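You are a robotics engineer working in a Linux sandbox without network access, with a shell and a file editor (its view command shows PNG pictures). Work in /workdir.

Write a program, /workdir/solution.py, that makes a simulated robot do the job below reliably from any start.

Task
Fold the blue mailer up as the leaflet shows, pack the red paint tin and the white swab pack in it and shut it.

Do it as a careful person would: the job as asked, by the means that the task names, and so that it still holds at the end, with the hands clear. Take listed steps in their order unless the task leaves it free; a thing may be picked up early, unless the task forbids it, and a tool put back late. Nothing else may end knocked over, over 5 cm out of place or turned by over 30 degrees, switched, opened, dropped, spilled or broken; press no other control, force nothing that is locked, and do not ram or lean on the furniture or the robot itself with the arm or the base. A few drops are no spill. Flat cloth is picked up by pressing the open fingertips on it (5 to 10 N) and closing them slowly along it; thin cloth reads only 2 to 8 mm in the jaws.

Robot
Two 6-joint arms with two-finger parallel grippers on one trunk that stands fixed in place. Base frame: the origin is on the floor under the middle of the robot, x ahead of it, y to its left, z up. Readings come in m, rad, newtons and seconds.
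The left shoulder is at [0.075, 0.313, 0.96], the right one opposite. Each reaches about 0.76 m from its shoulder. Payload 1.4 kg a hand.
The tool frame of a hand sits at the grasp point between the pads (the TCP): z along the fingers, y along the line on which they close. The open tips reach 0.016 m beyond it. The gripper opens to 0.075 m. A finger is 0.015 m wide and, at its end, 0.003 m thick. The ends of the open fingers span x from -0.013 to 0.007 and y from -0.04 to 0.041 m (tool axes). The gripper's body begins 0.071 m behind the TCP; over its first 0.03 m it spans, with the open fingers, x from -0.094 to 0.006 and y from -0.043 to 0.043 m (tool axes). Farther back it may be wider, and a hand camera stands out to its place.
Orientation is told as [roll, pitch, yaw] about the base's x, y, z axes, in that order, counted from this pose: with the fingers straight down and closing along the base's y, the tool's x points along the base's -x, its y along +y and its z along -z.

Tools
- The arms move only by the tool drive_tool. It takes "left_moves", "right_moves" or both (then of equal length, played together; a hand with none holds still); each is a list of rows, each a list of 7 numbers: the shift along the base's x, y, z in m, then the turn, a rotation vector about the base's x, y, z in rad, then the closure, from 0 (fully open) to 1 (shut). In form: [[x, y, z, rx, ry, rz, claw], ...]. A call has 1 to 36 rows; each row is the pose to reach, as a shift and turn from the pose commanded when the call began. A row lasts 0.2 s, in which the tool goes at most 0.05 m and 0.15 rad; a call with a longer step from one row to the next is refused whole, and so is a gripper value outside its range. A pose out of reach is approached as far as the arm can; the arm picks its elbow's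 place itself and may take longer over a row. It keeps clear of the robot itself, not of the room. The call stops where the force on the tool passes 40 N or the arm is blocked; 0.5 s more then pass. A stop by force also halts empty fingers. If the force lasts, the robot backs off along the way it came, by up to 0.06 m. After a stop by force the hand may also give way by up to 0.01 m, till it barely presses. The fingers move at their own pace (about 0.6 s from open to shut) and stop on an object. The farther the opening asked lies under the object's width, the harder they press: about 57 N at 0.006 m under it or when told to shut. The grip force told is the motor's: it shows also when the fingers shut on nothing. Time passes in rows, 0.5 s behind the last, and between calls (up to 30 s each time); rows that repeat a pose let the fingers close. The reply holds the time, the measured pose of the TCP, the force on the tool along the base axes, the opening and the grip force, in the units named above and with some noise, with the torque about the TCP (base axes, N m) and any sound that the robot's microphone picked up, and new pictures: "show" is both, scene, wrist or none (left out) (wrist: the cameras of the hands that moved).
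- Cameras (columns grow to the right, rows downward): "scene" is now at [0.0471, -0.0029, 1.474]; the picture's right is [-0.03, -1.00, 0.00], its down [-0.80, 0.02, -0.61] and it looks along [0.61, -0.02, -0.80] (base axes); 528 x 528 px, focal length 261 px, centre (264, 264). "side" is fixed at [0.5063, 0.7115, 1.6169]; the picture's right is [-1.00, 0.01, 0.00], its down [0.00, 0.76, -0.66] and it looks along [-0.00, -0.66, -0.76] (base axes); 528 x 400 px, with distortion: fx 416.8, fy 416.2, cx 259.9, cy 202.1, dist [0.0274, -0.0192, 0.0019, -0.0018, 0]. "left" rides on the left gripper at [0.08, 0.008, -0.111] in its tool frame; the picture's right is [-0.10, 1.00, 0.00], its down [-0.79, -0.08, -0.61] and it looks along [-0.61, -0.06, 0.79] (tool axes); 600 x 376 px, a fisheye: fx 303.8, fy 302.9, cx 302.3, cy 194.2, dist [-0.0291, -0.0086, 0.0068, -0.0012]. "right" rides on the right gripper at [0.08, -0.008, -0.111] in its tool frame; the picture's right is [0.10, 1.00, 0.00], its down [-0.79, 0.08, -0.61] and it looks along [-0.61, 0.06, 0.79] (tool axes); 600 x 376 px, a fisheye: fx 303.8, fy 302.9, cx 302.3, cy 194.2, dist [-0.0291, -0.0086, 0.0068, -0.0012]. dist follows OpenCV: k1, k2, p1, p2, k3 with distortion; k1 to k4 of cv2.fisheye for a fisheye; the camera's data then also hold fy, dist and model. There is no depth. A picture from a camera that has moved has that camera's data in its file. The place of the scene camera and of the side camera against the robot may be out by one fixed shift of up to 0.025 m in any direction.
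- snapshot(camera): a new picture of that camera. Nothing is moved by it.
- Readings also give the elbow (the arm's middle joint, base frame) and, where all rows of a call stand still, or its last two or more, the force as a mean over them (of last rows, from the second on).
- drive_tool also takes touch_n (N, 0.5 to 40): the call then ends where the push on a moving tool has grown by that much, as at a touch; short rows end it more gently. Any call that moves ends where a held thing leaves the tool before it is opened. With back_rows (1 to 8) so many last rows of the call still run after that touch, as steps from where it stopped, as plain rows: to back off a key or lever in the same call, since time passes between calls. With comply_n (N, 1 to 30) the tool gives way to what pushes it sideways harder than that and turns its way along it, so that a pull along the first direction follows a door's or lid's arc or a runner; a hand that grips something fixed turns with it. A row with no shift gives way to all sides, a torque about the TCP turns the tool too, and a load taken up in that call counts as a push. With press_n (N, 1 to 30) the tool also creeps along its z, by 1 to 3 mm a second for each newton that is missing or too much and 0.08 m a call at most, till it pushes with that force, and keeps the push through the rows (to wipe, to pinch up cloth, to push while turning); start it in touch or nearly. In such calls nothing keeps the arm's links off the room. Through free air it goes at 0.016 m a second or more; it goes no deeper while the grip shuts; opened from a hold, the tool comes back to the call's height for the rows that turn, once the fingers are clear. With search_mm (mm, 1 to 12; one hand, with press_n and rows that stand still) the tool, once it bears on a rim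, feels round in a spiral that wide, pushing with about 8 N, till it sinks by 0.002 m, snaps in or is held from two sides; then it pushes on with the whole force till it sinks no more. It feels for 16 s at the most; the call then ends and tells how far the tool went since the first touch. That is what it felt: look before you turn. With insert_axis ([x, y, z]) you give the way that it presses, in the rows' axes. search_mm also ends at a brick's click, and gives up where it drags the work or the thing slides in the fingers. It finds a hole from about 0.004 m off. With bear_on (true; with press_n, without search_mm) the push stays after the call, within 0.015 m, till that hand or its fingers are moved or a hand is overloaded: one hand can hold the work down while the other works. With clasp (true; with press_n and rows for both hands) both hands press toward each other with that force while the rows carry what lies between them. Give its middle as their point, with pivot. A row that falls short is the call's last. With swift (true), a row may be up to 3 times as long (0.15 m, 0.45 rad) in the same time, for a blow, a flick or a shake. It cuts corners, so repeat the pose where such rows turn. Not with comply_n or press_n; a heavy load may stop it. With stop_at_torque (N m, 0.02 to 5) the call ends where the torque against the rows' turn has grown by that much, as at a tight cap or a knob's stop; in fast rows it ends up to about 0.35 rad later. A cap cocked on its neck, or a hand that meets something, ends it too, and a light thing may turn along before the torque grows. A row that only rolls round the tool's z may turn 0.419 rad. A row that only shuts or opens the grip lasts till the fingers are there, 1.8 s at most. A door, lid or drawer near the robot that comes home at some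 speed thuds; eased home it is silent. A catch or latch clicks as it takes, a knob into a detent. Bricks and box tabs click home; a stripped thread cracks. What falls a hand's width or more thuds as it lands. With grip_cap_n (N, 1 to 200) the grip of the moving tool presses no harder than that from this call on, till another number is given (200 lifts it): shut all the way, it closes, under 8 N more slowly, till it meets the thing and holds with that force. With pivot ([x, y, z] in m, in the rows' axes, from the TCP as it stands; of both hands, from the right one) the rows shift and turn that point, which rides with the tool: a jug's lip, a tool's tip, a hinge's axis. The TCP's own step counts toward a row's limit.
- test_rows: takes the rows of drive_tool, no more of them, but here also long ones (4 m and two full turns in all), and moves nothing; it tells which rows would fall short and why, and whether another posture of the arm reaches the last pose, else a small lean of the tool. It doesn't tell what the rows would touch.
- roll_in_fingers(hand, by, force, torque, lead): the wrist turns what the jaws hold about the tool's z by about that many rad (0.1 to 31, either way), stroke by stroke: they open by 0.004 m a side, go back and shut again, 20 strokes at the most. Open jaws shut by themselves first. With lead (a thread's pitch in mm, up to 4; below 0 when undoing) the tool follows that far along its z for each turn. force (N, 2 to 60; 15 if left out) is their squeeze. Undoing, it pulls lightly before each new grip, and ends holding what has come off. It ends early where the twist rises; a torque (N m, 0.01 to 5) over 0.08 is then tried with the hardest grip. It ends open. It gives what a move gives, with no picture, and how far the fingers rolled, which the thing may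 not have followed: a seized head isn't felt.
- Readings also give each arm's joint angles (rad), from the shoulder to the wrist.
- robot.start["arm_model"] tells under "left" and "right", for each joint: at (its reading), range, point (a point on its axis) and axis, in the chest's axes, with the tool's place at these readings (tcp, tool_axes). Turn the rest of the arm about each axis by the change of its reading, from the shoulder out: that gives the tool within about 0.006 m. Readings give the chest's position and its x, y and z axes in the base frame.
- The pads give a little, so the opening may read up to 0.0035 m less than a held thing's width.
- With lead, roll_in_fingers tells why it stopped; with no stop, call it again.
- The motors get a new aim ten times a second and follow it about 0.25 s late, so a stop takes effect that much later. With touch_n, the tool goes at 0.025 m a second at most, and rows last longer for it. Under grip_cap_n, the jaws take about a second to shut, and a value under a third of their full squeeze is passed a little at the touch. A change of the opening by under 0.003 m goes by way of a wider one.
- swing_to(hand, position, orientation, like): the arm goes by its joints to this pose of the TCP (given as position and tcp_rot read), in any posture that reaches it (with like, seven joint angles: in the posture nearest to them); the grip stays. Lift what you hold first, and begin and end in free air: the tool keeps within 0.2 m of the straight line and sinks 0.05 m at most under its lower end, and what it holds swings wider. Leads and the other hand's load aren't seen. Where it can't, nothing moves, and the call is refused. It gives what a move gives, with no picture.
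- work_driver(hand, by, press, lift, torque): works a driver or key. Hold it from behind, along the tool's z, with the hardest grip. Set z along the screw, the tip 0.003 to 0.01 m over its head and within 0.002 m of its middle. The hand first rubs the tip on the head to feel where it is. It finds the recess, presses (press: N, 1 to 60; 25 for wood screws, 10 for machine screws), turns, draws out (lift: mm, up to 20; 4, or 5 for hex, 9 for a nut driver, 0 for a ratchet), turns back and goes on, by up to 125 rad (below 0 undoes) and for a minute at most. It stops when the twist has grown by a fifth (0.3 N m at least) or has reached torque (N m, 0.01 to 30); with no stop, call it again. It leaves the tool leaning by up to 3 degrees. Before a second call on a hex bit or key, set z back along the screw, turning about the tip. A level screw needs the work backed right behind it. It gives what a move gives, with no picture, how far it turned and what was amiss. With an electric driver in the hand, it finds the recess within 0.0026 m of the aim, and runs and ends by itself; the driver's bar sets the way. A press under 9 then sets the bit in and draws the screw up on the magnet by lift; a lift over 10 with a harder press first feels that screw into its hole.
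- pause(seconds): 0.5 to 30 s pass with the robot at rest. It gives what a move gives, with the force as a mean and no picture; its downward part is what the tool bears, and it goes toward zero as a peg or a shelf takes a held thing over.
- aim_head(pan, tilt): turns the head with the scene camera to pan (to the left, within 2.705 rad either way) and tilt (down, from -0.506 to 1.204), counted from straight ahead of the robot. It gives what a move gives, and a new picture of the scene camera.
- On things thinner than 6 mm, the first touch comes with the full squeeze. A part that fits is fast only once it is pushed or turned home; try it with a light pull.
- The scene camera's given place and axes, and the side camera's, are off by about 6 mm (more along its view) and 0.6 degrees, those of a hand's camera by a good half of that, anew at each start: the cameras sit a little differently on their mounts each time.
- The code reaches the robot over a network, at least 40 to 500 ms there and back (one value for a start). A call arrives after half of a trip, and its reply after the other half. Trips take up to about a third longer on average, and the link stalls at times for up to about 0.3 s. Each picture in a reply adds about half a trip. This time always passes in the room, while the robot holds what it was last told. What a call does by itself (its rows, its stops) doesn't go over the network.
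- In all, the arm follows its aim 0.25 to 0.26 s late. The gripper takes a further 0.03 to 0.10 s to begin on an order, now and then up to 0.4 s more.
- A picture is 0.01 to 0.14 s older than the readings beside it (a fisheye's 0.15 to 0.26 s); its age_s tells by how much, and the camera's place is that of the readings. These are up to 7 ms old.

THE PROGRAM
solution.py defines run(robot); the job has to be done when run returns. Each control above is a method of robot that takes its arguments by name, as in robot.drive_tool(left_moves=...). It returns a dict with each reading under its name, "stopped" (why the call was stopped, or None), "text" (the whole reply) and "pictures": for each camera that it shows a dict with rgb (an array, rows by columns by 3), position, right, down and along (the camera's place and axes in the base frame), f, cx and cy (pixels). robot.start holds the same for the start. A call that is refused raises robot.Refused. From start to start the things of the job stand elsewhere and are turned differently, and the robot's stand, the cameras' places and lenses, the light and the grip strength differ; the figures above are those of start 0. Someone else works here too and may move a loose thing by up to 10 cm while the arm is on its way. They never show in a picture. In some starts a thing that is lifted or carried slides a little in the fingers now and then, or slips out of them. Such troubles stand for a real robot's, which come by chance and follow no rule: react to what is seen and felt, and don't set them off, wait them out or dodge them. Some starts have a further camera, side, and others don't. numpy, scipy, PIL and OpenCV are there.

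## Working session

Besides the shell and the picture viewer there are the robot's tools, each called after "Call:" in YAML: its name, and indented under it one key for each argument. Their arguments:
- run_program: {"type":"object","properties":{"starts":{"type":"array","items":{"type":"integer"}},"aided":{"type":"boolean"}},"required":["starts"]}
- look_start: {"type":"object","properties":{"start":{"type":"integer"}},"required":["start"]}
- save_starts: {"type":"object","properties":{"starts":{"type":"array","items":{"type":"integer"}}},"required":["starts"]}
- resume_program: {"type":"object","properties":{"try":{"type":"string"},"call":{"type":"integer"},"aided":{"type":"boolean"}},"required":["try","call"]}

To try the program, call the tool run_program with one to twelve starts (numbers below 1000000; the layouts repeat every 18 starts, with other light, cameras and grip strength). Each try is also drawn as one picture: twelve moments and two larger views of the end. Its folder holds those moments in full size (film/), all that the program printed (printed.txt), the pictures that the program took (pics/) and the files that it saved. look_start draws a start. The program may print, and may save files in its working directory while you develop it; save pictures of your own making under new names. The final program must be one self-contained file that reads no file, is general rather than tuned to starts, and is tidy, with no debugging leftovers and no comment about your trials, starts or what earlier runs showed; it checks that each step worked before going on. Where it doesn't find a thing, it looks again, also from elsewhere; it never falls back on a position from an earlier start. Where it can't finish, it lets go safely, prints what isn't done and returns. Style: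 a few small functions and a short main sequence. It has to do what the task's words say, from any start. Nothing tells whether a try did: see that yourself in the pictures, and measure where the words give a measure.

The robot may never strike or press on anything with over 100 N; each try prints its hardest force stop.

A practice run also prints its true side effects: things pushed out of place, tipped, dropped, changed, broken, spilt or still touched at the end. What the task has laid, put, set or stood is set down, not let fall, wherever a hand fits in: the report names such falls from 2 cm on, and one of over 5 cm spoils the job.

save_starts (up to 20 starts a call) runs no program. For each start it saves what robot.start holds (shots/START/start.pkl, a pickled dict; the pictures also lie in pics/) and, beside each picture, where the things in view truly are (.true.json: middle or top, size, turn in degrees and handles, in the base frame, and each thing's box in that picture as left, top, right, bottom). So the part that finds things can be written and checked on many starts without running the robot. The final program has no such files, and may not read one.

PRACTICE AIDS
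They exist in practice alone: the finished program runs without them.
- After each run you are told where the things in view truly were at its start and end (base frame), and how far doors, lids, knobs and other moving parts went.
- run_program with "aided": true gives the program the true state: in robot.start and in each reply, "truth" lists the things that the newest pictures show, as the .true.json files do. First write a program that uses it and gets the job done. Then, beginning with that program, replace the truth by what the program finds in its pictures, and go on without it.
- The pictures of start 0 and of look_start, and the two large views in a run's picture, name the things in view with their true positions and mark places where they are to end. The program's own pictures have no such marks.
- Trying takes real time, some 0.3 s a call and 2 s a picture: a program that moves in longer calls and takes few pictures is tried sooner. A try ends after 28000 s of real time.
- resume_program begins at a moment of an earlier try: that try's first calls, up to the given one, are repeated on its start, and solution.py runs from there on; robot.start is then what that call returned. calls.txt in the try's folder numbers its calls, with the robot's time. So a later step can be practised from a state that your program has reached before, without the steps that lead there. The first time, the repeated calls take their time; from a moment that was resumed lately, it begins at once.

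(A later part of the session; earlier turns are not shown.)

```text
truly, at the start (base frame, m): blue mailer middle [0.432, -0.026, 0.741], turned -100.0 degrees; red paint tin middle [0.636, 0.208, 0.749], turned -156.0 degrees; blue mailer inside top [0.436, -0.026, 0.743], turned -100.0 degrees; white swab pack middle [0.397, -0.401, 0.75], turned -31.0 degrees; blue mailer right front ear middle [0.322, -0.129, 0.741], turned to -0.0 degrees (shut 90.0, open 0.0); blue mailer right wall top middle [0.402, -0.19, 0.741], turned to 0.0 degrees (shut 90.0, open 0.0); blue mailer right inner wall middle [0.396, -0.224, 0.741], turned to 0.0 degrees (shut 90.0, open 0.0); blue mailer right outer wall middle [0.409, -0.154, 0.741], turned to -0.0 degrees (shut 90.0, open 0.0); blue mailer front wall middle [0.342, -0.009, 0.741], turned to 0.0 degrees (shut 90.0, open 0.0); blue mailer right back ear middle [0.499, -0.161, 0.741], turned to 0.0 degrees (shut 90.0, open 0.0); blue mailer back wall middle [0.522, -0.042, 0.741], turned to -0.0 degrees (shut 90.0, open 0.0); blue mailer left inner wall middle [0.468, 0.173, 0.741], turned to 0.0 degrees (shut 90.0, open 0.0); blue mailer left front ear middle [0.365, 0.11, 0.741], turned to -0.0 degrees (shut 90.0, open 0.0); blue mailer left wall top middle [0.461, 0.139, 0.741], turned to 0.0 degrees (shut 90.0, open 0.0); blue mailer right lid wing middle [0.591, -0.167, 0.741], turned to 0.0 degrees (shut 90.0, open 0.0); blue mailer left outer wall middle [0.455, 0.103, 0.741], turned to -0.0 degrees (shut 90.0, open 0.0)
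truly, at the end (base frame, m): blue mailer middle [0.379, -0.03, 0.741], turned -94.0 degrees; red paint tin middle [0.483, 0.292, 0.749], turned 180.0 degrees; blue mailer inside top [0.383, -0.031, 0.743], turned -94.0 degrees; white swab pack middle [0.48, -0.339, 0.75], turned -1.0 degrees; blue mailer right inner wall middle [0.366, -0.232, 0.742], turned to 0.1 degrees (shut 90.0, open 0.0); blue mailer right lid wing middle [0.43, -0.139, 0.865], turned to 40.5 degrees (shut 90.0, open 0.0); blue mailer left lid wing middle [0.458, 0.076, 0.864], turned to 2.7 degrees (shut 90.0, open 0.0); blue mailer right wall top middle [0.368, -0.197, 0.742], turned to 0.1 degrees (shut 90.0, open 0.0); blue mailer left wall top middle [0.385, 0.064, 0.808], turned to 72.8 degrees (shut 90.0, open 0.0); blue mailer left outer wall middle [0.385, 0.068, 0.774], turned to 89.8 degrees (shut 90.0, open 0.0); blue mailer right outer wall middle [0.37, -0.161, 0.742], turned to 0.4 degrees (shut 90.0, open 0.0); blue mailer right front ear middle [0.336, -0.125, 0.776], turned to 85.0 degrees (shut 90.0, open 0.0); blue mailer left inner wall middle [0.384, 0.061, 0.777], turned to 106.3 degrees (shut 90.0, open 0.0); blue mailer left front ear middle [0.348, 0.067, 0.776], turned to 89.8 degrees (shut 90.0, open 0.0); blue mailer left back ear middle [0.421, 0.062, 0.776], turned to 89.6 degrees (shut 90.0, open 0.0); blue mailer right back ear middle [0.409, -0.128, 0.776], turned to 88.6 degrees (shut 90.0, open 0.0)
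truly, parts that move: blue mailer right front ear turns from 90 (shut) to 0 (open) degrees: -0 at the start, -0 to 170.5 on the way, 85 at the end; blue mailer right wall top turns from 90 (shut) to 0 (open) degrees: 0 at the start, 0 to 0.1 on the way, 0.1 at the end; blue mailer right inner wall turns from 90 (shut) to 0 (open) degrees: 0 at the start, 0 to 0.1 on the way, 0.1 at the end; blue mailer right outer wall turns from 90 (shut) to 0 (open) degrees: -0 at the start, -0 to 0.8 on the way, 0.4 at the end; blue mailer front wall turns from 90 (shut) to 0 (open) degrees: 0 at the start, 0 to 87 on the way, 82.7 at the end; blue mailer right back ear turns from 90 (shut) to 0 (open) degrees: 0 at the start, -4.5 to 171.9 on the way, 88.6 at the end; blue mailer back wall turns from 90 (shut) to 0 (open) degrees: -0 at the start, -0 to 139.1 on the way, 83 at the end; blue mailer left inner wall turns from 90 (shut) to 0 (open) degrees: 0 at the start, 0 to 113.6 on the way, 106.3 at the end
Not done: the left side wall is not locked

start 4: the program ran to its end; ended at 332 s after 165 calls; force stops 0; side effects: none; picture: runs/075_start4/film.png
truly, at the start (base frame, m): blue mailer middle [0.381, -0.094, 0.741], turned -108.0 degrees; red paint tin middle [0.504, 0.193, 0.749], turned -19.0 degrees; blue mailer inside top [0.385, -0.095, 0.743], turned -108.0 degrees; white swab pack middle [0.539, -0.479, 0.75], turned 26.0 degrees; blue mailer right wall top middle [0.33, -0.253, 0.741], turned to 0.0 degrees (shut 90.0, open 0.0); blue mailer right outer wall middle [0.341, -0.218, 0.741], turned to -0.0 degrees (shut 90.0, open 0.0); blue mailer right inner wall middle [0.319, -0.286, 0.741], turned to 0.0 degrees (shut 90.0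, open 0.0); blue mailer right back ear middle [0.43, -0.237, 0.741], turned to 0.0 degrees (shut 90.0, open 0.0); blue mailer right front ear middle [0.258, -0.181, 0.741], turned to -0.0 degrees (shut 90.0, open 0.0); blue mailer right lid wing middle [0.52, -0.256, 0.741], turned to 0.0 degrees (shut 90.0, open 0.0); blue mailer back wall middle [0.469, -0.122, 0.741], turned to -0.0 degrees (shut 90.0, open 0.0); blue mailer front wall middle [0.295, -0.066, 0.741], turned to 0.0 degrees (shut 90.0, open 0.0); measuring jug middle [0.62, 0.6, 0.982], turned 100.0 degrees; blue mailer lid middle [0.554, -0.15, 0.741], turned to -0.0 degrees (shut 90.0, open 0.0); sponge middle [0.5, 0.76, 0.926]; blue mailer left back ear middle [0.505, -0.006, 0.741], turned to 0.0 degrees (shut 90.0, open 0.0)
truly, at the end (base frame, m): blue mailer middle [0.353, -0.1, 0.741], turned -93.0 degrees; red paint tin middle [0.465, 0.223, 0.749], turned -2.0 degrees; blue mailer inside top [0.357, -0.1, 0.743], turned -93.0 degrees; white swab pack middle [0.455, -0.407, 0.75], turned -1.0 degrees; blue mailer right inner wall middle [0.341, -0.302, 0.742], turned to -0.0 degrees (shut 90.0, open 0.0); blue mailer right lid wing middle [0.41, -0.212, 0.865], turned to 24.6 degrees (shut 90.0, open 0.0); blue mailer right wall top middle [0.343, -0.266, 0.742], turned to -0.0 degrees (shut 90.0, open 0.0); blue mailer left lid wing middle [0.432, 0.007, 0.864], turned to 1.1 degrees (shut 90.0, open 0.0); blue mailer left wall top middle [0.359, -0.005, 0.807], turned to 79.4 degrees (shut 90.0, open 0.0); blue mailer right front ear middle [0.311, -0.196, 0.776], turned to 82.6 degrees (shut 90.0, open 0.0); blue mailer right outer wall middle [0.345, -0.231, 0.742], turned to 0.1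 degrees (shut 90.0, open 0.0); blue mailer left outer wall middle [0.359, -0.001, 0.774], turned to 89.6 degrees (shut 90.0, open 0.0); blue mailer left inner wall middle [0.358, -0.009, 0.776], turned to 99.9 degrees (shut 90.0, open 0.0); blue mailer left front ear middle [0.322, -0.003, 0.776], turned to 89.5 degrees (shut 90.0, open 0.0); blue mailer right back ear middle [0.384, -0.198, 0.775], turned to 87.7 degrees (shut 90.0, open 0.0); blue mailer left back ear middle [0.395, -0.007, 0.775], turned to 89.5 degrees (shut 90.0, open 0.0)
truly, parts that move: blue mailer right wall top turns from 90 (shut) to 0 (open) degrees: 0 at the start, -0.1 to 0 on the way, -0 at the end; blue mailer right outer wall turns from 90 (shut) to 0 (open) degrees: -0 at the start, -0 to 1.2 on the way, 0.1 at the end; blue mailer right inner wall turns from 90 (shut) to 0 (open) degrees: 0 at the start, 0 to 0 on the way, -0 at the end; blue mailer right back ear turns from 90 (shut) to 0 (open) degrees: 0 at the start, -5 to 168.3 on the way, 87.7 at the end; blue mailer right front ear turns from 90 (shut) to 0 (open) degrees: -0 at the start, -0 to 172 on the way, 82.6 at the end; blue mailer right lid wing turns from 90 (shut) to 0 (open) degrees: 0 at the start, 0 to 53.9 on the way, 24.6 at the end; blue mailer back wall turns from 90 (shut) to 0 (open) degrees: -0 at the start, -0 to 139.5 on the way, 83.4 at the end; blue mailer front wall turns from 90 (shut) to 0 (open) degrees: 0 at the start, 0 to 86.1 on the way, 83.3 at the end
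Not done: the left side wall is not locked

start 5: the program ran to its end; ended at 348 s after 183 calls; force stops 0; side effects: none; picture: runs/075_start5/film.png
truly, at the start (base frame, m): blue mailer middle [0.426, -0.192, 0.741], turned -102.0 degrees; red paint tin middle [0.59, 0.192, 0.749], turned -26.0 degrees; blue mailer inside top [0.43, -0.193, 0.743], turned -102.0 degrees; white swab pack middle [0.512, -0.47, 0.75], turned -49.0 degrees; blue mailer right inner wall middle [0.383, -0.39, 0.741], turned to 0.0 degrees (shut 90.0, open 0.0); blue mailer right wall top middle [0.391, -0.355, 0.741], turned to 0.0 degrees (shut 90.0, open 0.0); blue mailer right front ear middle [0.312, -0.291, 0.741], turned to -0.0 degrees (shut 90.0, open 0.0); blue mailer right outer wall middle [0.398, -0.32, 0.741], turned to -0.0 degrees (shut 90.0, open 0.0); measuring jug middle [0.67, 0.55, 0.982], turned 100.0 degrees; sponge middle [0.55, 0.71, 0.926]; blue mailer right back ear middle [0.488, -0.33, 0.741], turned to 0.0 degrees (shut 90.0, open 0.0)
truly, at the end (base frame, m): blue mailer middle [0.361, -0.13, 0.741], turned -92.0 degrees; red paint tin middle [0.476, 0.193, 0.749], turned -1.0 degrees; blue mailer inside top [0.365, -0.13, 0.743], turned -92.0 degrees; white swab pack middle [0.47, -0.487, 0.75], turned -1.0 degrees; blue mailer right inner wall middle [0.353, -0.332, 0.742], turned to 0.2 degrees (shut 90.0, open 0.0); blue mailer left lid wing middle [0.439, -0.021, 0.864], turned to 1.2 degrees (shut 90.0, open 0.0); blue mailer left wall top middle [0.365, -0.035, 0.808], turned to 69.4 degrees (shut 90.0, open 0.0); blue mailer right wall top middle [0.355, -0.296, 0.742], turned to 0.2 degrees (shut 90.0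, open 0.0); blue mailer right lid wing middle [0.409, -0.228, 0.866], turned to 68.0 degrees (shut 90.0, open 0.0); blue mailer left outer wall middle [0.365, -0.031, 0.774], turned to 89.8 degrees (shut 90.0, open 0.0); blue mailer right front ear middle [0.32, -0.226, 0.776], turned to 83.2 degrees (shut 90.0, open 0.0); blue mailer right outer wall middle [0.356, -0.261, 0.742], turned to 0.2 degrees (shut 90.0, open 0.0); blue mailer left inner wall middle [0.364, -0.039, 0.777], turned to 109.1 degrees (shut 90.0, open 0.0); blue mailer left back ear middle [0.401, -0.036, 0.776], turned to 89.5 degrees (shut 90.0, open 0.0); blue mailer left front ear middle [0.328, -0.033, 0.776], turned to 89.5 degrees (shut 90.0, open 0.0); blue mailer right back ear middle [0.394, -0.228, 0.776], turned to 86.0 degrees (shut 90.0, open 0.0)
truly, parts that move: blue mailer right inner wall turns from 90 (shut) to 0 (open) degrees: 0 at the start, 0 to 0.2 on the way, 0.2 at the end; blue mailer right wall top turns from 90 (shut) to 0 (open) degrees: 0 at the start, 0 to 0.2 on the way, 0.2 at the end; blue mailer right front ear turns from 90 (shut) to 0 (open) degrees: -0 at the start, -1.5 to 164.6 on the way, 83.2 at the end; blue mailer right outer wall turns from 90 (shut) to 0 (open) degrees: -0 at the start, -0 to 1.1 on the way, 0.2 at the end; blue mailer right back ear turns from 90 (shut) to 0 (open) degrees: 0 at the start, -4.5 to 167.1 on the way, 86 at the end; blue mailer left inner wall turns from 90 (shut) to 0 (open) degrees: 0 at the start, 0 to 110.8 on the way, 109.1 at the end; blue mailer left front ear turns from 90 (shut) to 0 (open) degrees: -0 at the start, -1.5 to 162.7 on the way, 89.5 at the end; blue mailer front wall turns from 90 (shut) to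 0 (open) degrees: 0 at the start, 0 to 86.4 on the way, 82.5 at the end
Not done: the left side wall is not locked

start 7: the program ran to its end; ended at 374 s after 163 calls; force stops 0; side effects: none; picture: runs/075_start7/film.png
truly, at the start (base frame, m): blue mailer middle [0.33, -0.05, 0.741], turned -125.0 degrees; red paint tin middle [0.36, 0.312, 0.749], turned -61.0 degrees; blue mailer inside top [0.333, -0.052, 0.743], turned -125.0 degrees; white swab pack middle [0.571, -0.321, 0.75], turned -64.0 degrees; blue mailer left front ear middle [0.325, 0.101, 0.741], turned to -0.0 degrees (shut 90.0, open 0.0); blue mailer left outer wall middle [0.405, 0.057, 0.741], turned to -0.0 degrees (shut 90.0, open 0.0); blue mailer left wall top middle [0.425, 0.087, 0.741], turned to 0.0 degrees (shut 90.0, open 0.0); blue mailer front wall middle [0.255, 0.002, 0.741], turned to 0.0 degrees (shut 90.0, open 0.0); blue mailer left inner wall middle [0.445, 0.116, 0.741], turned to 0.0 degrees (shut 90.0, open 0.0); blue mailer left back ear middle [0.473, -0.002, 0.741], turned to 0.0 degrees (shut 90.0, open 0.0); blue mailer back wall middle [0.405, -0.103, 0.741], turned to -0.0 degrees (shut 90.0, open 0.0); blue mailer right front ear middle [0.186, -0.098, 0.741], turned to -0.0 degrees (shut 90.0, open 0.0); blue mailer right outer wall middle [0.254, -0.157, 0.741], turned to -0.0 degrees (shut 90.0, open 0.0); blue mailer left lid wing middle [0.542, -0.063, 0.741], turned to 0.0 degrees (shut 90.0, open 0.0); blue mailer right inner wall middle [0.214, -0.216, 0.741], turned to 0.0 degrees (shut 90.0, open 0.0); blue mailer right wall top middle [0.234, -0.187, 0.741], turned to 0.0 degrees (shut 90.0, open 0.0)
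truly, at the end (base frame, m): blue mailer middle [0.39, -0.07, 0.741], turned -92.0 degrees; red paint tin middle [0.448, 0.255, 0.749], turned -1.0 degrees; blue mailer inside top [0.394, -0.07, 0.743], turned -92.0 degrees; white swab pack middle [0.446, -0.373, 0.75], turned 0.0 degrees; blue mailer left wall top middle [0.395, 0.069, 0.795], turned to 48.2 degrees (shut 90.0, open 0.0); blue mailer left inner wall middle [0.394, 0.039, 0.81], turned to 59.4 degrees (shut 90.0, open 0.0); blue mailer right inner wall middle [0.383, -0.272, 0.742], turned to 0.0 degrees (shut 90.0, open 0.0); blue mailer right wall top middle [0.384, -0.237, 0.742], turned to 0.0 degrees (shut 90.0, open 0.0); blue mailer left outer wall middle [0.395, 0.049, 0.767], turned to 50.1 degrees (shut 90.0, open 0.0); blue mailer right front ear middle [0.328, -0.163, 0.782], turned to 89.3 degrees (shut 90.0, open 0.0); blue mailer right outer wall middle [0.385, -0.201, 0.742], turned to 0.2 degrees (shut 90.0, open 0.0); blue mailer left front ear middle [0.335, 0.028, 0.782], turned to 86.9 degrees (shut 90.0, open 0.0); blue mailer left back ear middle [0.442, 0.025, 0.781], turned to 85.6 degrees (shut 90.0, open 0.0); blue mailer right back ear middle [0.435, -0.168, 0.781], turned to 88.1 degrees (shut 90.0, open 0.0); blue mailer right lid wing middle [0.479, -0.173, 0.862], turned to 58.6 degrees (shut 90.0, open 0.0); blue mailer left lid wing middle [0.505, 0.037, 0.853], turned to 1.3 degrees (shut 90.0, open 0.0)
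truly, parts that move: blue mailer left front ear turns from 90 (shut) to 0 (open) degrees: -0 at the start, -0 to 164.1 on the way, 86.9 at the end; blue mailer left outer wall turns from 90 (shut) to 0 (open) degrees: -0 at the start, -0.1 to 90.6 on the way, 50.1 at the end; blue mailer left wall top turns from 90 (shut) to 0 (open) degrees: 0 at the start, 0 to 91.2 on the way, 48.2 at the end; blue mailer front wall turns from 90 (shut) to 0 (open) degrees: 0 at the start, 0 to 89.9 on the way, 52.9 at the end; blue mailer left inner wall turns from 90 (shut) to 0 (open) degrees: 0 at the start, 0 to 111 on the way, 59.4 at the end; blue mailer left back ear turns from 90 (shut) to 0 (open) degrees: 0 at the start, -6.6 to 172 on the way, 85.6 at the end; blue mailer back wall turns from 90 (shut) to 0 (open) degrees: -0 at the start, -0 to 139.8 on the way, 70.2 at the end; blue mailer right front ear turns from 90 (shut) to 0 (open) degrees: -0 at the start, -0 to 170.4 on the way, 89.3 at the end
Not done: the left side wall is not locked

start 9: the program ran to its end; ended at 336 s after 178 calls; force stops 0; side effects: none; picture: runs/075_start9/film.png
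truly, at the start (base frame, m): blue mailer middle [0.291, 0.026, 0.741], turned -127.0 degrees; red paint tin middle [0.37, 0.338, 0.749], turned 151.0 degrees; blue mailer inside top [0.294, 0.023, 0.743], turned -127.0 degrees; white swab pack middle [0.255, -0.275, 0.75], turned 14.0 degrees; blue mailer right back ear middle [0.289, -0.126, 0.741], turned to 0.0 degrees (shut 90.0, open 0.0); blue mailer back wall middle [0.364, -0.03, 0.741], turned to -0.0 degrees (shut 90.0, open 0.0); blue mailer right lid wing middle [0.368, -0.173, 0.741], turned to 0.0 degrees (shut 90.0, open 0.0); blue mailer lid middle [0.435, -0.084, 0.741], turned to -0.0 degrees (shut 90.0, open 0.0); blue mailer right outer wall middle [0.211, -0.079, 0.741], turned to -0.0 degrees (shut 90.0, open 0.0); blue mailer right wall top middle [0.19, -0.107, 0.741], turned to 0.0 degrees (shut 90.0, open 0.0); blue mailer left front ear middle [0.292, 0.177, 0.741], turned to -0.0 degrees (shut 90.0, open 0.0); blue mailer right inner wall middle [0.168, -0.135, 0.741], turned to 0.0 degrees (shut 90.0, open 0.0); blue mailer tuck flap middle [0.504, -0.136, 0.741], turned to -0.0 degrees (shut 90.0, open 0.0); blue mailer left outer wall middle [0.37, 0.13, 0.741], turned to -0.0 degrees (shut 90.0, open 0.0); blue mailer left wall top middle [0.391, 0.158, 0.741], turned to 0.0 degrees (shut 90.0, open 0.0); blue mailer right front ear middle [0.145, -0.016, 0.741], turned to -0.0 degrees (shut 90.0, open 0.0)
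truly, at the end (base frame, m): blue mailer middle [0.406, -0.018, 0.741], turned -96.0 degrees; red paint tin middle [0.43, 0.312, 0.749], turned 180.0 degrees; blue mailer inside top [0.41, -0.018, 0.743], turned -96.0 degrees; white swab pack middle [0.439, -0.318, 0.75], turned -1.0 degrees; blue mailer left wall top middle [0.42, 0.122, 0.795], turned to 38.2 degrees (shut 90.0, open 0.0); blue mailer left inner wall middle [0.417, 0.093, 0.811], turned to 67.6 degrees (shut 90.0, open 0.0); blue mailer right inner wall middle [0.385, -0.219, 0.742], turned to 0.2 degrees (shut 90.0, open 0.0); blue mailer right wall top middle [0.389, -0.184, 0.742], turned to 0.2 degrees (shut 90.0, open 0.0); blue mailer left outer wall middle [0.418, 0.101, 0.767], turned to 50.1 degrees (shut 90.0, open 0.0); blue mailer right front ear middle [0.336, -0.108, 0.782], turned to 87.0 degrees (shut 90.0, open 0.0); blue mailer left front ear middle [0.356, 0.086, 0.782], turned to 81.6 degrees (shut 90.0, open 0.0); blue mailer right outer wall middle [0.392, -0.148, 0.742], turned to 0.3 degrees (shut 90.0, open 0.0); blue mailer right back ear middle [0.444, -0.118, 0.781], turned to 87.3 degrees (shut 90.0, open 0.0); blue mailer right lid wing middle [0.485, -0.121, 0.863], turned to 70.8 degrees (shut 90.0, open 0.0); blue mailer left back ear middle [0.464, 0.074, 0.781], turned to 85.8 degrees (shut 90.0, open 0.0); blue mailer left lid wing middle [0.526, 0.082, 0.853], turned to 1.3 degrees (shut 90.0, open 0.0)
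truly, parts that move: blue mailer right back ear turns from 90 (shut) to 0 (open) degrees: 0 at the start, -5.9 to 169.1 on the way, 87.3 at the end; blue mailer back wall turns from 90 (shut) to 0 (open) degrees: -0 at the start, -0 to 139.5 on the way, 66 at the end; blue mailer right lid wing turns from 90 (shut) to 0 (open) degrees: 0 at the start, -0.1 to 130.1 on the way, 70.8 at the end; blue mailer lid turns from 90 (shut) to 0 (open) degrees: -0 at the start, -0.3 to 8.2 on the way, 0.6 at the end; blue mailer right outer wall turns from 90 (shut) to 0 (open) degrees: -0 at the start, -0.6 to 0.6 on the way, 0.3 at the end; blue mailer right wall top turns from 90 (shut) to 0 (open) degrees: 0 at the start, -0.1 to 0.3 on the way, 0.2 at the end; blue mailer left front ear turns from 90 (shut) to 0 (open) degrees: -0 at the start, -0 to 159.8 on the way, 81.6 at the end; blue mailer right inner wall turns from 90 (shut) to 0 (open) degrees: 0 at the start, -0.2 to 0.2 on the way, 0.2 at the end
Not done: the left side wall is not locked

start 11: the program ran to its end; ended at 387 s after 162 calls; force stops 0; side effects: none; picture: runs/075_start11/film.png
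truly, at the start (base frame, m): blue mailer middle [0.296, -0.025, 0.741], turned -75.0 degrees; red paint tin middle [0.351, 0.33, 0.749], turned -66.0 degrees; blue mailer inside top [0.3, -0.024, 0.743], turned -75.0 degrees; white swab pack middle [0.414, -0.356, 0.75], turned 127.0 degrees; blue mailer right outer wall middle [0.331, -0.152, 0.741], turned to -0.0 degrees (shut 90.0, open 0.0); blue mailer right wall top middle [0.34, -0.186, 0.741], turned to 0.0 degrees (shut 90.0, open 0.0); blue mailer right inner wall middle [0.35, -0.22, 0.741], turned to 0.0 degrees (shut 90.0, open 0.0); blue mailer right back ear middle [0.415, -0.118, 0.741], turned to 0.0 degrees (shut 90.0, open 0.0); blue mailer left outer wall middle [0.262, 0.101, 0.741], turned to -0.0 degrees (shut 90.0, open 0.0); blue mailer right front ear middle [0.241, -0.166, 0.741], turned to -0.0 degrees (shut 90.0, open 0.0); blue mailer left wall top middle [0.252, 0.135, 0.741], turned to 0.0 degrees (shut 90.0, open 0.0); blue mailer left front ear middle [0.177, 0.068, 0.741], turned to -0.0 degrees (shut 90.0, open 0.0); blue mailer left inner wall middle [0.243, 0.169, 0.741], turned to 0.0 degrees (shut 90.0, open 0.0); blue mailer left back ear middle [0.351, 0.115, 0.741], turned to 0.0 degrees (shut 90.0, open 0.0); blue mailer right lid wing middle [0.501, -0.084, 0.741], turned to 0.0 degrees (shut 90.0, open 0.0); blue mailer back wall middle [0.385, -0.001, 0.741], turned to -0.0 degrees (shut 90.0, open 0.0)
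truly, at the end (base frame, m): blue mailer middle [0.39, -0.034, 0.741], turned -92.0 degrees; red paint tin middle [0.413, 0.293, 0.749], turned 0.0 degrees; blue mailer inside top [0.394, -0.034, 0.743], turned -92.0 degrees; white swab pack middle [0.413, -0.339, 0.75], turned 180.0 degrees; blue mailer left wall top middle [0.395, 0.106, 0.795], turned to 48.2 degrees (shut 90.0, open 0.0); blue mailer left inner wall middle [0.393, 0.075, 0.81], turned to 60.0 degrees (shut 90.0, open 0.0); blue mailer right inner wall middle [0.383, -0.236, 0.742], turned to -0.0 degrees (shut 90.0, open 0.0); blue mailer right wall top middle [0.384, -0.201, 0.742], turned to -0.0 degrees (shut 90.0, open 0.0); blue mailer left outer wall middle [0.394, 0.085, 0.766], turned to 49.8 degrees (shut 90.0, open 0.0); blue mailer right front ear middle [0.327, -0.128, 0.782], turned to 86.8 degrees (shut 90.0, open 0.0); blue mailer left front ear middle [0.334, 0.064, 0.782], turned to 87.9 degrees (shut 90.0, open 0.0); blue mailer right outer wall middle [0.385, -0.165, 0.742], turned to 0.0 degrees (shut 90.0, open 0.0); blue mailer left back ear middle [0.441, 0.061, 0.781], turned to 85.9 degrees (shut 90.0, open 0.0); blue mailer right back ear middle [0.435, -0.129, 0.781], turned to 92.6 degrees (shut 90.0, open 0.0); blue mailer right lid wing middle [0.484, -0.144, 0.859], turned to 34.8 degrees (shut 90.0, open 0.0); blue mailer left lid wing middle [0.503, 0.073, 0.854], turned to 2.4 degrees (shut 90.0, open 0.0)
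truly, parts that move: blue mailer right outer wall turns from 90 (shut) to 0 (open) degrees: -0 at the start, -0 to 0.5 on the way, 0 at the end; blue mailer right wall top turns from 90 (shut) to 0 (open) degrees: 0 at the start, 0 to 0 on the way, -0 at the end; blue mailer right inner wall turns from 90 (shut) to 0 (open) degrees: 0 at the start, 0 to 0 on the way, -0 at the end; blue mailer right back ear turns from 90 (shut) to 0 (open) degrees: 0 at the start, -6.3 to 170.5 on the way, 92.6 at the end; blue mailer left outer wall turns from 90 (shut) to 0 (open) degrees: -0 at the start, -0.1 to 90.4 on the way, 49.8 at the end; blue mailer right front ear turns from 90 (shut) to 0 (open) degrees: -0 at the start, -0 to 168.3 on the way, 86.8 at the end; blue mailer left wall top turns from 90 (shut) to 0 (open) degrees: 0 at the start, 0 to 91.5 on the way, 48.2 at the end; blue mailer left front ear turns from 90 (shut) to 0 (open) degrees: -0 at the start, -0 to 165.4 on the way, 87.9 at the end
Not done: the left side wall is not locked

start 13: the program ran to its end; ended at 401 s after 190 calls; force stops 0; side effects: none; picture: runs/075_start13/film.png
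truly, at the start (base frame, m): blue mailer middle [0.439, -0.055, 0.741], turned -84.0 degrees; red paint tin middle [0.586, 0.311, 0.749], turned -91.0 degrees; blue mailer inside top [0.443, -0.055, 0.743], turned -84.0 degrees; white swab pack middle [0.619, -0.37, 0.75], turned -122.0 degrees; blue mailer right inner wall middle [0.459, -0.256, 0.741], turned to 0.0 degrees (shut 90.0, open 0.0); blue mailer left inner wall middle [0.418, 0.146, 0.741], turned to 0.0 degrees (shut 90.0, open 0.0); blue mailer right front ear middle [0.361, -0.185, 0.741], turned to -0.0 degrees (shut 90.0, open 0.0); blue mailer right wall top middle [0.455, -0.221, 0.741], turned to 0.0 degrees (shut 90.0, open 0.0); blue mailer left wall top middle [0.422, 0.111, 0.741], turned to 0.0 degrees (shut 90.0, open 0.0); measuring jug middle [0.67, 0.65, 0.982], turned 100.0 degrees
truly, at the end (base frame, m): blue mailer middle [0.39, -0.054, 0.741], turned -93.0 degrees; red paint tin middle [0.493, 0.269, 0.749], turned 179.0 degrees; blue mailer inside top [0.394, -0.054, 0.743], turned -93.0 degrees; white swab pack middle [0.48, -0.364, 0.75], turned -179.0 degrees; blue mailer right inner wall middle [0.378, -0.256, 0.742], turned to 0.1 degrees (shut 90.0, open 0.0); blue mailer left lid wing middle [0.468, 0.053, 0.864], turned to 1.0 degrees (shut 90.0, open 0.0); blue mailer left wall top middle [0.395, 0.041, 0.807], turned to 79.7 degrees (shut 90.0, open 0.0); blue mailer right wall top middle [0.38, -0.22, 0.742], turned to 0.0 degrees (shut 90.0, open 0.0); blue mailer right lid wing middle [0.434, -0.151, 0.866], turned to 70.6 degrees (shut 90.0, open 0.0); blue mailer left outer wall middle [0.395, 0.045, 0.774], turned to 89.6 degrees (shut 90.0, open 0.0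); blue mailer right outer wall middle [0.382, -0.185, 0.742], turned to 0.2 degrees (shut 90.0, open 0.0); blue mailer left inner wall middle [0.395, 0.037, 0.776], turned to 99.6 degrees (shut 90.0, open 0.0); blue mailer left front ear middle [0.359, 0.043, 0.775], turned to 89.5 degrees (shut 90.0, open 0.0); blue mailer right front ear middle [0.348, -0.148, 0.775], turned to 86.6 degrees (shut 90.0, open 0.0); blue mailer left back ear middle [0.431, 0.039, 0.775], turned to 89.5 degrees (shut 90.0, open 0.0); blue mailer right back ear middle [0.421, -0.151, 0.775], turned to 88.1 degrees (shut 90.0, open 0.0)
truly, parts that move: blue mailer right inner wall turns from 90 (shut) to 0 (open) degrees: 0 at the start, 0 to 0.1 on the way, 0.1 at the end; blue mailer left inner wall turns from 90 (shut) to 0 (open) degrees: 0 at the start, 0 to 103 on the way, 99.6 at the end; blue mailer right front ear turns from 90 (shut) to 0 (open) degrees: -0 at the start, -0 to 171.9 on the way, 86.6 at the end; blue mailer right wall top turns from 90 (shut) to 0 (open) degrees: 0 at the start, 0 to 0.1 on the way, 0 at the end; blue mailer left wall top turns from 90 (shut) to 0 (open) degrees: 0 at the start, 0 to 97.7 on the way, 79.7 at the end; blue mailer right outer wall turns from 90 (shut) to 0 (open) degrees: -0 at the start, -0 to 0.3 on the way, 0.2 at the end; blue mailer left outer wall turns from 90 (shut) to 0 (open) degrees: -0 at the start, -0.1 to 90.5 on the way, 89.6 at the end; blue mailer left front ear turns from 90 (shut) to 0 (open) degrees: -0 at the start, -0 to 163.4 on the way, 89.5 at the end
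Not done: the left side wall is not locked

start 15: the program ran to its end; ended at 330 s after 166 calls; force stops 0; side effects: none; picture: runs/075_start15/film.png
truly, at the start (base frame, m): blue mailer middle [0.284, -0.054, 0.741], turned -54.0 degrees; red paint tin middle [0.442, 0.273, 0.749], turned -134.0 degrees; blue mailer inside top [0.288, -0.052, 0.743], turned -54.0 degrees; white swab pack middle [0.258, -0.412, 0.75], turned -158.0 degrees; blue mailer right front ear middle [0.282, -0.205, 0.741], turned to -0.0 degrees (shut 90.0, open 0.0); blue mailer right wall top middle [0.382, -0.19, 0.741], turned to 0.0 degrees (shut 90.0, open 0.0); blue mailer right outer wall middle [0.361, -0.16, 0.741], turned to -0.0 degrees (shut 90.0, open 0.0); blue mailer right inner wall middle [0.403, -0.218, 0.741], turned to 0.0 degrees (shut 90.0, open 0.0); blue mailer left back ear middle [0.286, 0.097, 0.741], turned to 0.0 degrees (shut 90.0, open 0.0); blue mailer left outer wall middle [0.207, 0.052, 0.741], turned to -0.0 degrees (shut 90.0, open 0.0); blue mailer left wall top middle [0.186, 0.081, 0.741], turned to 0.0 degrees (shut 90.0, open 0.0); blue mailer left inner wall middle [0.166, 0.109, 0.741], turned to 0.0 degrees (shut 90.0, open 0.0); blue mailer front wall middle [0.21, -0.108, 0.741], turned to 0.0 degrees (shut 90.0, open 0.0); blue mailer left lid wing middle [0.367, 0.142, 0.741], turned to 0.0 degrees (shut 90.0, open 0.0); blue mailer back wall middle [0.359, -0.001, 0.741], turned to -0.0 degrees (shut 90.0, open 0.0); blue mailer right back ear middle [0.428, -0.1, 0.741], turned to 0.0 degrees (shut 90.0, open 0.0)
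truly, at the end (base frame, m): blue mailer middle [0.268, -0.043, 0.742], turned -90.0 degrees; red paint tin middle [0.393, 0.268, 0.749], turned 180.0 degrees; blue mailer inside top [0.272, -0.043, 0.743], turned -90.0 degrees; white swab pack middle [0.397, -0.362, 0.75], turned 180.0 degrees; blue mailer right inner wall middle [0.269, -0.245, 0.742], turned to 0.0 degrees (shut 90.0, open 0.0); blue mailer left inner wall middle [0.267, 0.159, 0.742], turned to 0.0 degrees (shut 90.0, open 0.0); blue mailer right wall top middle [0.269, -0.21, 0.742], turned to 0.0 degrees (shut 90.0, open 0.0); blue mailer left wall top middle [0.267, 0.124, 0.742], turned to 0.5 degrees (shut 90.0, open 0.0); blue mailer right outer wall middle [0.269, -0.174, 0.742], turned to 0.0 degrees (shut 90.0, open 0.0); blue mailer left outer wall middle [0.267, 0.088, 0.741], turned to -0.0 degrees (shut 90.0, open 0.0); blue mailer left back ear middle [0.351, 0.079, 0.761], turned to -0.6 degrees (shut 90.0, open 0.0); blue mailer right back ear middle [0.352, -0.164, 0.761], turned to -0.4 degrees (shut 90.0, open 0.0); blue mailer right front ear middle [0.179, -0.165, 0.742], turned to 0.2 degrees (shut 90.0, open 0.0); blue mailer left front ear middle [0.177, 0.078, 0.742], turned to 0.7 degrees (shut 90.0, open 0.0); blue mailer right lid wing middle [0.408, -0.139, 0.837], turned to 64.5 degrees (shut 90.0, open 0.0); blue mailer left lid wing middle [0.421, 0.069, 0.82], turned to -0.9 degrees (shut 90.0, open 0.0)
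truly, parts that move: blue mailer right front ear turns from 90 (shut) to 0 (open) degrees: -0 at the start, -0 to 0.2 on the way, 0.2 at the end; blue mailer right wall top turns from 90 (shut) to 0 (open) degrees: 0 at the start, 0 to 0.1 on the way, 0 at the end; blue mailer right outer wall turns from 90 (shut) to 0 (open) degrees: -0 at the start, -0 to 0.1 on the way, 0 at the end; blue mailer right inner wall turns from 90 (shut) to 0 (open) degrees: 0 at the start, 0 to 0.1 on the way, 0 at the end; blue mailer left back ear turns from 90 (shut) to 0 (open) degrees: 0 at the start, -0.9 to 3.5 on the way, -0.6 at the end; blue mailer left outer wall turns from 90 (shut) to 0 (open) degrees: -0 at the start, -0.1 to 0.4 on the way, -0 at the end; blue mailer left wall top turns from 90 (shut) to 0 (open) degrees: 0 at the start, 0 to 0.5 on the way, 0.5 at the end; blue mailer left inner wall turns from 90 (shut) to 0 (open) degrees: 0 at the start, 0 to 0 on the way, 0 at the end
Not done: the back wall is not raised

start 16: the program ran to its end; ended at 310 s after 154 calls; force stops 0; side effects: none; picture: runs/075_start16/film.png
truly, at the start (base frame, m): blue mailer middle [0.321, -0.111, 0.741], turned -84.0 degrees; red paint tin middle [0.44, 0.133, 0.749], turned 76.0 degrees; blue mailer inside top [0.325, -0.11, 0.743], turned -84.0 degrees; white swab pack middle [0.331, -0.417, 0.75], turned -56.0 degrees; blue mailer right wall top middle [0.339, -0.277, 0.741], turned to 0.0 degrees (shut 90.0, open 0.0); blue mailer right inner wall middle [0.343, -0.312, 0.741], turned to 0.0 degrees (shut 90.0, open 0.0); blue mailer right outer wall middle [0.335, -0.241, 0.741], turned to -0.0 degrees (shut 90.0, open 0.0); blue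 mailer right back ear middle [0.424, -0.222, 0.741], turned to 0.0 degrees (shut 90.0, open 0.0); blue mailer right front ear middle [0.244, -0.241, 0.741], turned to -0.0 degrees (shut 90.0, open 0.0); blue mailer right lid wing middle [0.514, -0.202, 0.741], turned to 0.0 degrees (shut 90.0, open 0.0); blue mailer back wall middle [0.412, -0.101, 0.741], turned to -0.0 degrees (shut 90.0, open 0.0); blue mailer front wall middle [0.231, -0.12, 0.741], turned to 0.0 degrees (shut 90.0, open 0.0); measuring jug middle [0.57, 0.55, 0.982], turned 100.0 degrees; blue mailer lid middle [0.502, -0.092, 0.741], turned to -0.0 degrees (shut 90.0, open 0.0); sponge middle [0.45, 0.71, 0.926]; blue mailer left inner wall middle [0.3, 0.09, 0.741], turned to 0.0 degrees (shut 90.0, open 0.0)
truly, at the end (base frame, m): blue mailer middle [0.354, -0.119, 0.741], turned -92.0 degrees; red paint tin middle [0.431, 0.206, 0.749], turned -1.0 degrees; blue mailer inside top [0.358, -0.119, 0.743], turned -92.0 degrees; white swab pack middle [0.433, -0.428, 0.75], turned 0.0 degrees; blue mailer right inner wall middle [0.346, -0.321, 0.742], turned to 0.0 degrees (shut 90.0, open 0.0); blue mailer left lid wing middle [0.431, -0.011, 0.864], turned to 2.7 degrees (shut 90.0, open 0.0); blue mailer right lid wing middle [0.404, -0.222, 0.866], turned to 55.7 degrees (shut 90.0, open 0.0); blue mailer left wall top middle [0.358, -0.024, 0.807], turned to 76.5 degrees (shut 90.0, open 0.0); blue mailer right wall top middle [0.348, -0.286, 0.742], turned to 0.0 degrees (shut 90.0, open 0.0); blue mailer left outer wall middle [0.358, -0.021, 0.774], turned to 89.7 degrees (shut 90.0, open 0.0); blue mailer right outer wall middle [0.349, -0.25, 0.742], turned to 0.3 degrees (shut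 90.0, open 0.0); blue mailer left inner wall middle [0.358, -0.028, 0.776], turned to 102.7 degrees (shut 90.0, open 0.0); blue mailer right front ear middle [0.314, -0.214, 0.776], turned to 86.2 degrees (shut 90.0, open 0.0); blue mailer left front ear middle [0.321, -0.023, 0.776], turned to 89.7 degrees (shut 90.0, open 0.0); blue mailer left back ear middle [0.394, -0.025, 0.776], turned to 89.5 degrees (shut 90.0, open 0.0); blue mailer right back ear middle [0.387, -0.218, 0.776], turned to 84.2 degrees (shut 90.0, open 0.0)
truly, parts that move: blue mailer right wall top turns from 90 (shut) to 0 (open) degrees: 0 at the start, 0 to 0 on the way, 0 at the end; blue mailer right inner wall turns from 90 (shut) to 0 (open) degrees: 0 at the start, 0 to 0 on the way, 0 at the end; blue mailer right outer wall turns from 90 (shut) to 0 (open) degrees: -0 at the start, -0 to 0.3 on the way, 0.3 at the end; blue mailer right back ear turns from 90 (shut) to 0 (open) degrees: 0 at the start, -4.9 to 164 on the way, 84.2 at the end; blue mailer right front ear turns from 90 (shut) to 0 (open) degrees: -0 at the start, -0 to 172 on the way, 86.2 at the end; blue mailer right lid wing turns from 90 (shut) to 0 (open) degrees: 0 at the start, 0 to 78.7 on the way, 55.7 at the end; blue mailer back wall turns from 90 (shut) to 0 (open) degrees: -0 at the start, -0 to 139.5 on the way, 83.2 at the end; blue mailer front wall turns from 90 (shut) to 0 (open) degrees: 0 at the start, 0 to 87.1 on the way, 82.9 at the end
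Not done: the left side wall is not locked
```

```bash
cd /workdir
for s in 8 4 13; do echo "-- $s"; sed -n '/== roll_side/,$p' runs/075_start$s/out.txt | sed -E 's/ R e [-0-9,]+//; s/^t=([0-9.]+)\/[0-9]+/\1/; s/^SNAP [0-9]+ /S /' | cut -c1-110 | sed -n '12,$p' | sed '/TROUBLE/,$d' | tr '\n' '|'; echo; done
```

```text
-- 8
262.1 L -101,-9,110 e 2,-10,-3 F 3,-4,2 w72|S 371 -10 -92.0 base=3 lfe=89 li=4 lo=87 lt=4 lw=5|263.9 L -79,-8,107 e 4,-14,-5 F 5,-3,-1 w72|TOP 26 4|265.4 L -65,-5,95 e 5,-15,-4 F 4,-2,-4 w72|TOP 56 4|S 372 -10 -92.0 back=89 base=0 li=13 lo=90 lt=44 lw=14 lid=5|267.0 L -64,-4,77 e 8,-14,-1 F 1,-1,-5 w72|TOP 86 4|S 372 -10 -92.0 lt=74 lw=8 lid=3|270.9 L -70,9,65 e -2,9,-1 F 1,0,-4 w66|S 372 -10 -92.0 back=84 li=16 lt=87 lw=2|272.8 L -67,14,52 e -5,19,7 F -2,-2,-1 w44|   >> stopped in row 5 (left hand): the held thing left the tool; the commanded pose is now the measured one [|273.9 L -70,-3,44 e -8,3,-2 F 2,3,-2 w44|S 377 -12 -94.0 li=68 lo=88 lt=77 lw=-1|275.6 L -83,-4,30 e 0,1,4 F -1,0,-3 w17|277.1 L -95,-4,31 e 0,1,2 F -2,-1,0 w8|S 377 -11 -94.0 li=112 lt=68|279.8 L -94,-3,24 e 0,2,10 F 0,3,-15 w9|S 377 -11 -94.0 li=109 lt=72|281.7 L -88,-8,24 e -3,-2,0 F 0,-2,2 w18|283.4 L -96,-9,25 e -2,-4,-3 F -2,-3,1 w9|S 377 -10 -93.0 |285.6 L -95,-8,23 e -1,-3,9 F 1,3,-17 w9|S 377 -10 -94.0 |287.5 L -90,-11,23 e -5,-6,-1 F 1,1,1 w18|288.9 L -97,-11,24 e -2,-6,-5 F -1,-1,0 w9|S 378 -9 -93.0 li=111 lt=69|291.1 L -96,-11,22 e -2,-6,8 F -1,3,-20 w9|S 378 -9 -94.0 |293.2 L -88,-10,24 e -3,-5,0 F -2,0,1 w18|297.2 L -211,-5,108 e -6,-5,-2 F -1,-2,0 w0|
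-- 4
280.3 L -101,-9,109 e 2,-11,-5 F 2,-4,1 w72|S 350 -96 -92.0 lfe=89 li=3 lo=87 lt=4|282.1 L -82,-9,106 e 1,-15,-6 F 6,1,-2 w72|TOP 23 4|283.7 L -68,-8,96 e 3,-17,-4 F 4,-2,-4 w72|TOP 51 4|S 350 -97 -93.0 li=13 lo=90 lt=40 lw=15 lid=5|285.3 L -64,-4,82 e 7,-14,0 F 0,-2,-5 w72|TOP 77 4|286.5 L -68,-6,69 e 5,-16,-1 F 0,1,-7 w72|TOP 102 4|S 350 -97 -93.0 back=91 lt=94 lw=7 lid=3|S 350 -97 -93.0 |290.6 L -69,0,62 e -1,0,-4 F 3,3,-5 w66|S 350 -97 -93.0 back=86 li=16 lt=97 lw=2|292.5 L -71,7,50 e -9,12,4 F -3,-2,-2 w47|   >> stopped in row 5 (left hand): the held thing left the tool; the commanded pose is now the measured one [|294.0 L -71,-2,44 e -9,3,-2 F 1,0,-2 w44|S 356 -100 -94.0 li=56 lt=91|295.9 L -81,-3,34 e 2,2,7 F -4,-2,-3 w20|297.3 L -91,-3,35 e 3,2,6 F 0,-1,-4 w13|S 356 -99 -94.0 back=83 li=100 lt=72|299.6 L -91,-2,34 e 4,3,20 F 2,3,-19 w14|S 356 -99 -94.0 |301.6 L -82,-3,35 e 3,2,11 F 1,1,0 w18|303.0 L -94,-3,35 e 1,2,6 F 0,-1,0 w9|S 356 -99 -94.0 li=110 lt=70|305.9 L -93,-3,32 e 1,2,18 F 2,4,-21 w9|S 356 -99 -94.0 li=100 lt=80|307.9 L -87,-4,33 e -2,1,10 F 2,3,0 w18|309.3 L -96,-5,33 e -1,0,4 F 2,2,0 w9|S 356 -99 -94.0 |311.5 L -94,-5,32 e 1,0,18 F 3,4,-23 w9|S 356 -99 -94.0 |314.3 L -87,-6,32 e -2,-1,8 F 0,0,-1 w18|318.4 L -210,-4,108 e -5,-4,-2 F -2,-1,1 w0|
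-- 13
339.6 L -62,-6,103 e 7,-6,-1 F 4,3,-2 w66|S 387 -51 -92.0 back=69 lbe=95 lfe=92 li=14 lo=90 lt=36 lw=2|341.7 L -109,-3,108 e 2,-3,0 F -1,1,0 w50|347.7 L -86,-6,107 e 3,-11,-6 F 2,-4,1 w72|S 387 -51 -92.0 lbe=92 lfe=89 li=4 lo=88 lt=20 lw=6|349.7 L -72,-5,98 e 1,-13,-7 F 6,-1,-3 w72|TOP 42 4|351.5 L -64,-3,84 e 6,-13,-3 F 3,-3,-3 w72|TOP 73 4|S 388 -52 -92.0 back=90 li=12 lo=90 lt=66 lw=10 lid=3|353.4 L -69,-5,68 e 4,-15,-4 F 0,-2,-5 w72|TOP 105 4|S 387 -52 -92.0 lt=95 lw=7|357.8 L -71,-1,60 e -3,-1,-6 F 1,2,-4 w66|S 388 -53 -93.0 back=86 li=20 lw=1|360.0 L -64,-4,45 e -2,1,-1 F 1,3,-3 w44|S 388 -53 -93.0 li=34 lt=98|362.2 L -82,-3,34 e 1,2,7 F 0,-1,-2 w20|363.8 L -91,-3,34 e 3,2,5 F 0,-1,-2 w16|S 389 -53 -93.0 back=84 li=89 lt=79|366.4 L -91,-2,33 e 3,3,19 F 3,5,-19 w16|S 389 -53 -93.0 |369.1 L -83,-2,35 e 2,4,11 F 1,0,-2 w17|370.7 L -92,-2,35 e 3,3,6 F 3,3,-3 w12|S 389 -53 -93.0 li=103 lt=70|373.3 L -93,-1,33 e 2,4,19 F 3,4,-19 w9|S 390 -53 -94.0 lbe=90 li=100 lt=80|375.8 L -85,0,34 e 0,5,10 F 0,0,-1 w18|377.3 L -95,0,34 e 0,5,5 F 1,0,0 w9|S 390 -53 -94.0 |379.9 L -94,0,33 e 1,5,19 F 2,4,-23 w9|S 390 -53 -94.0 |382.6 L -84,-1,34 e 1,4,10 F 1,0,-2 w18|386.8 L -206,-2,109 e 0,-2,-1 F -1,-3,1 w0|
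```

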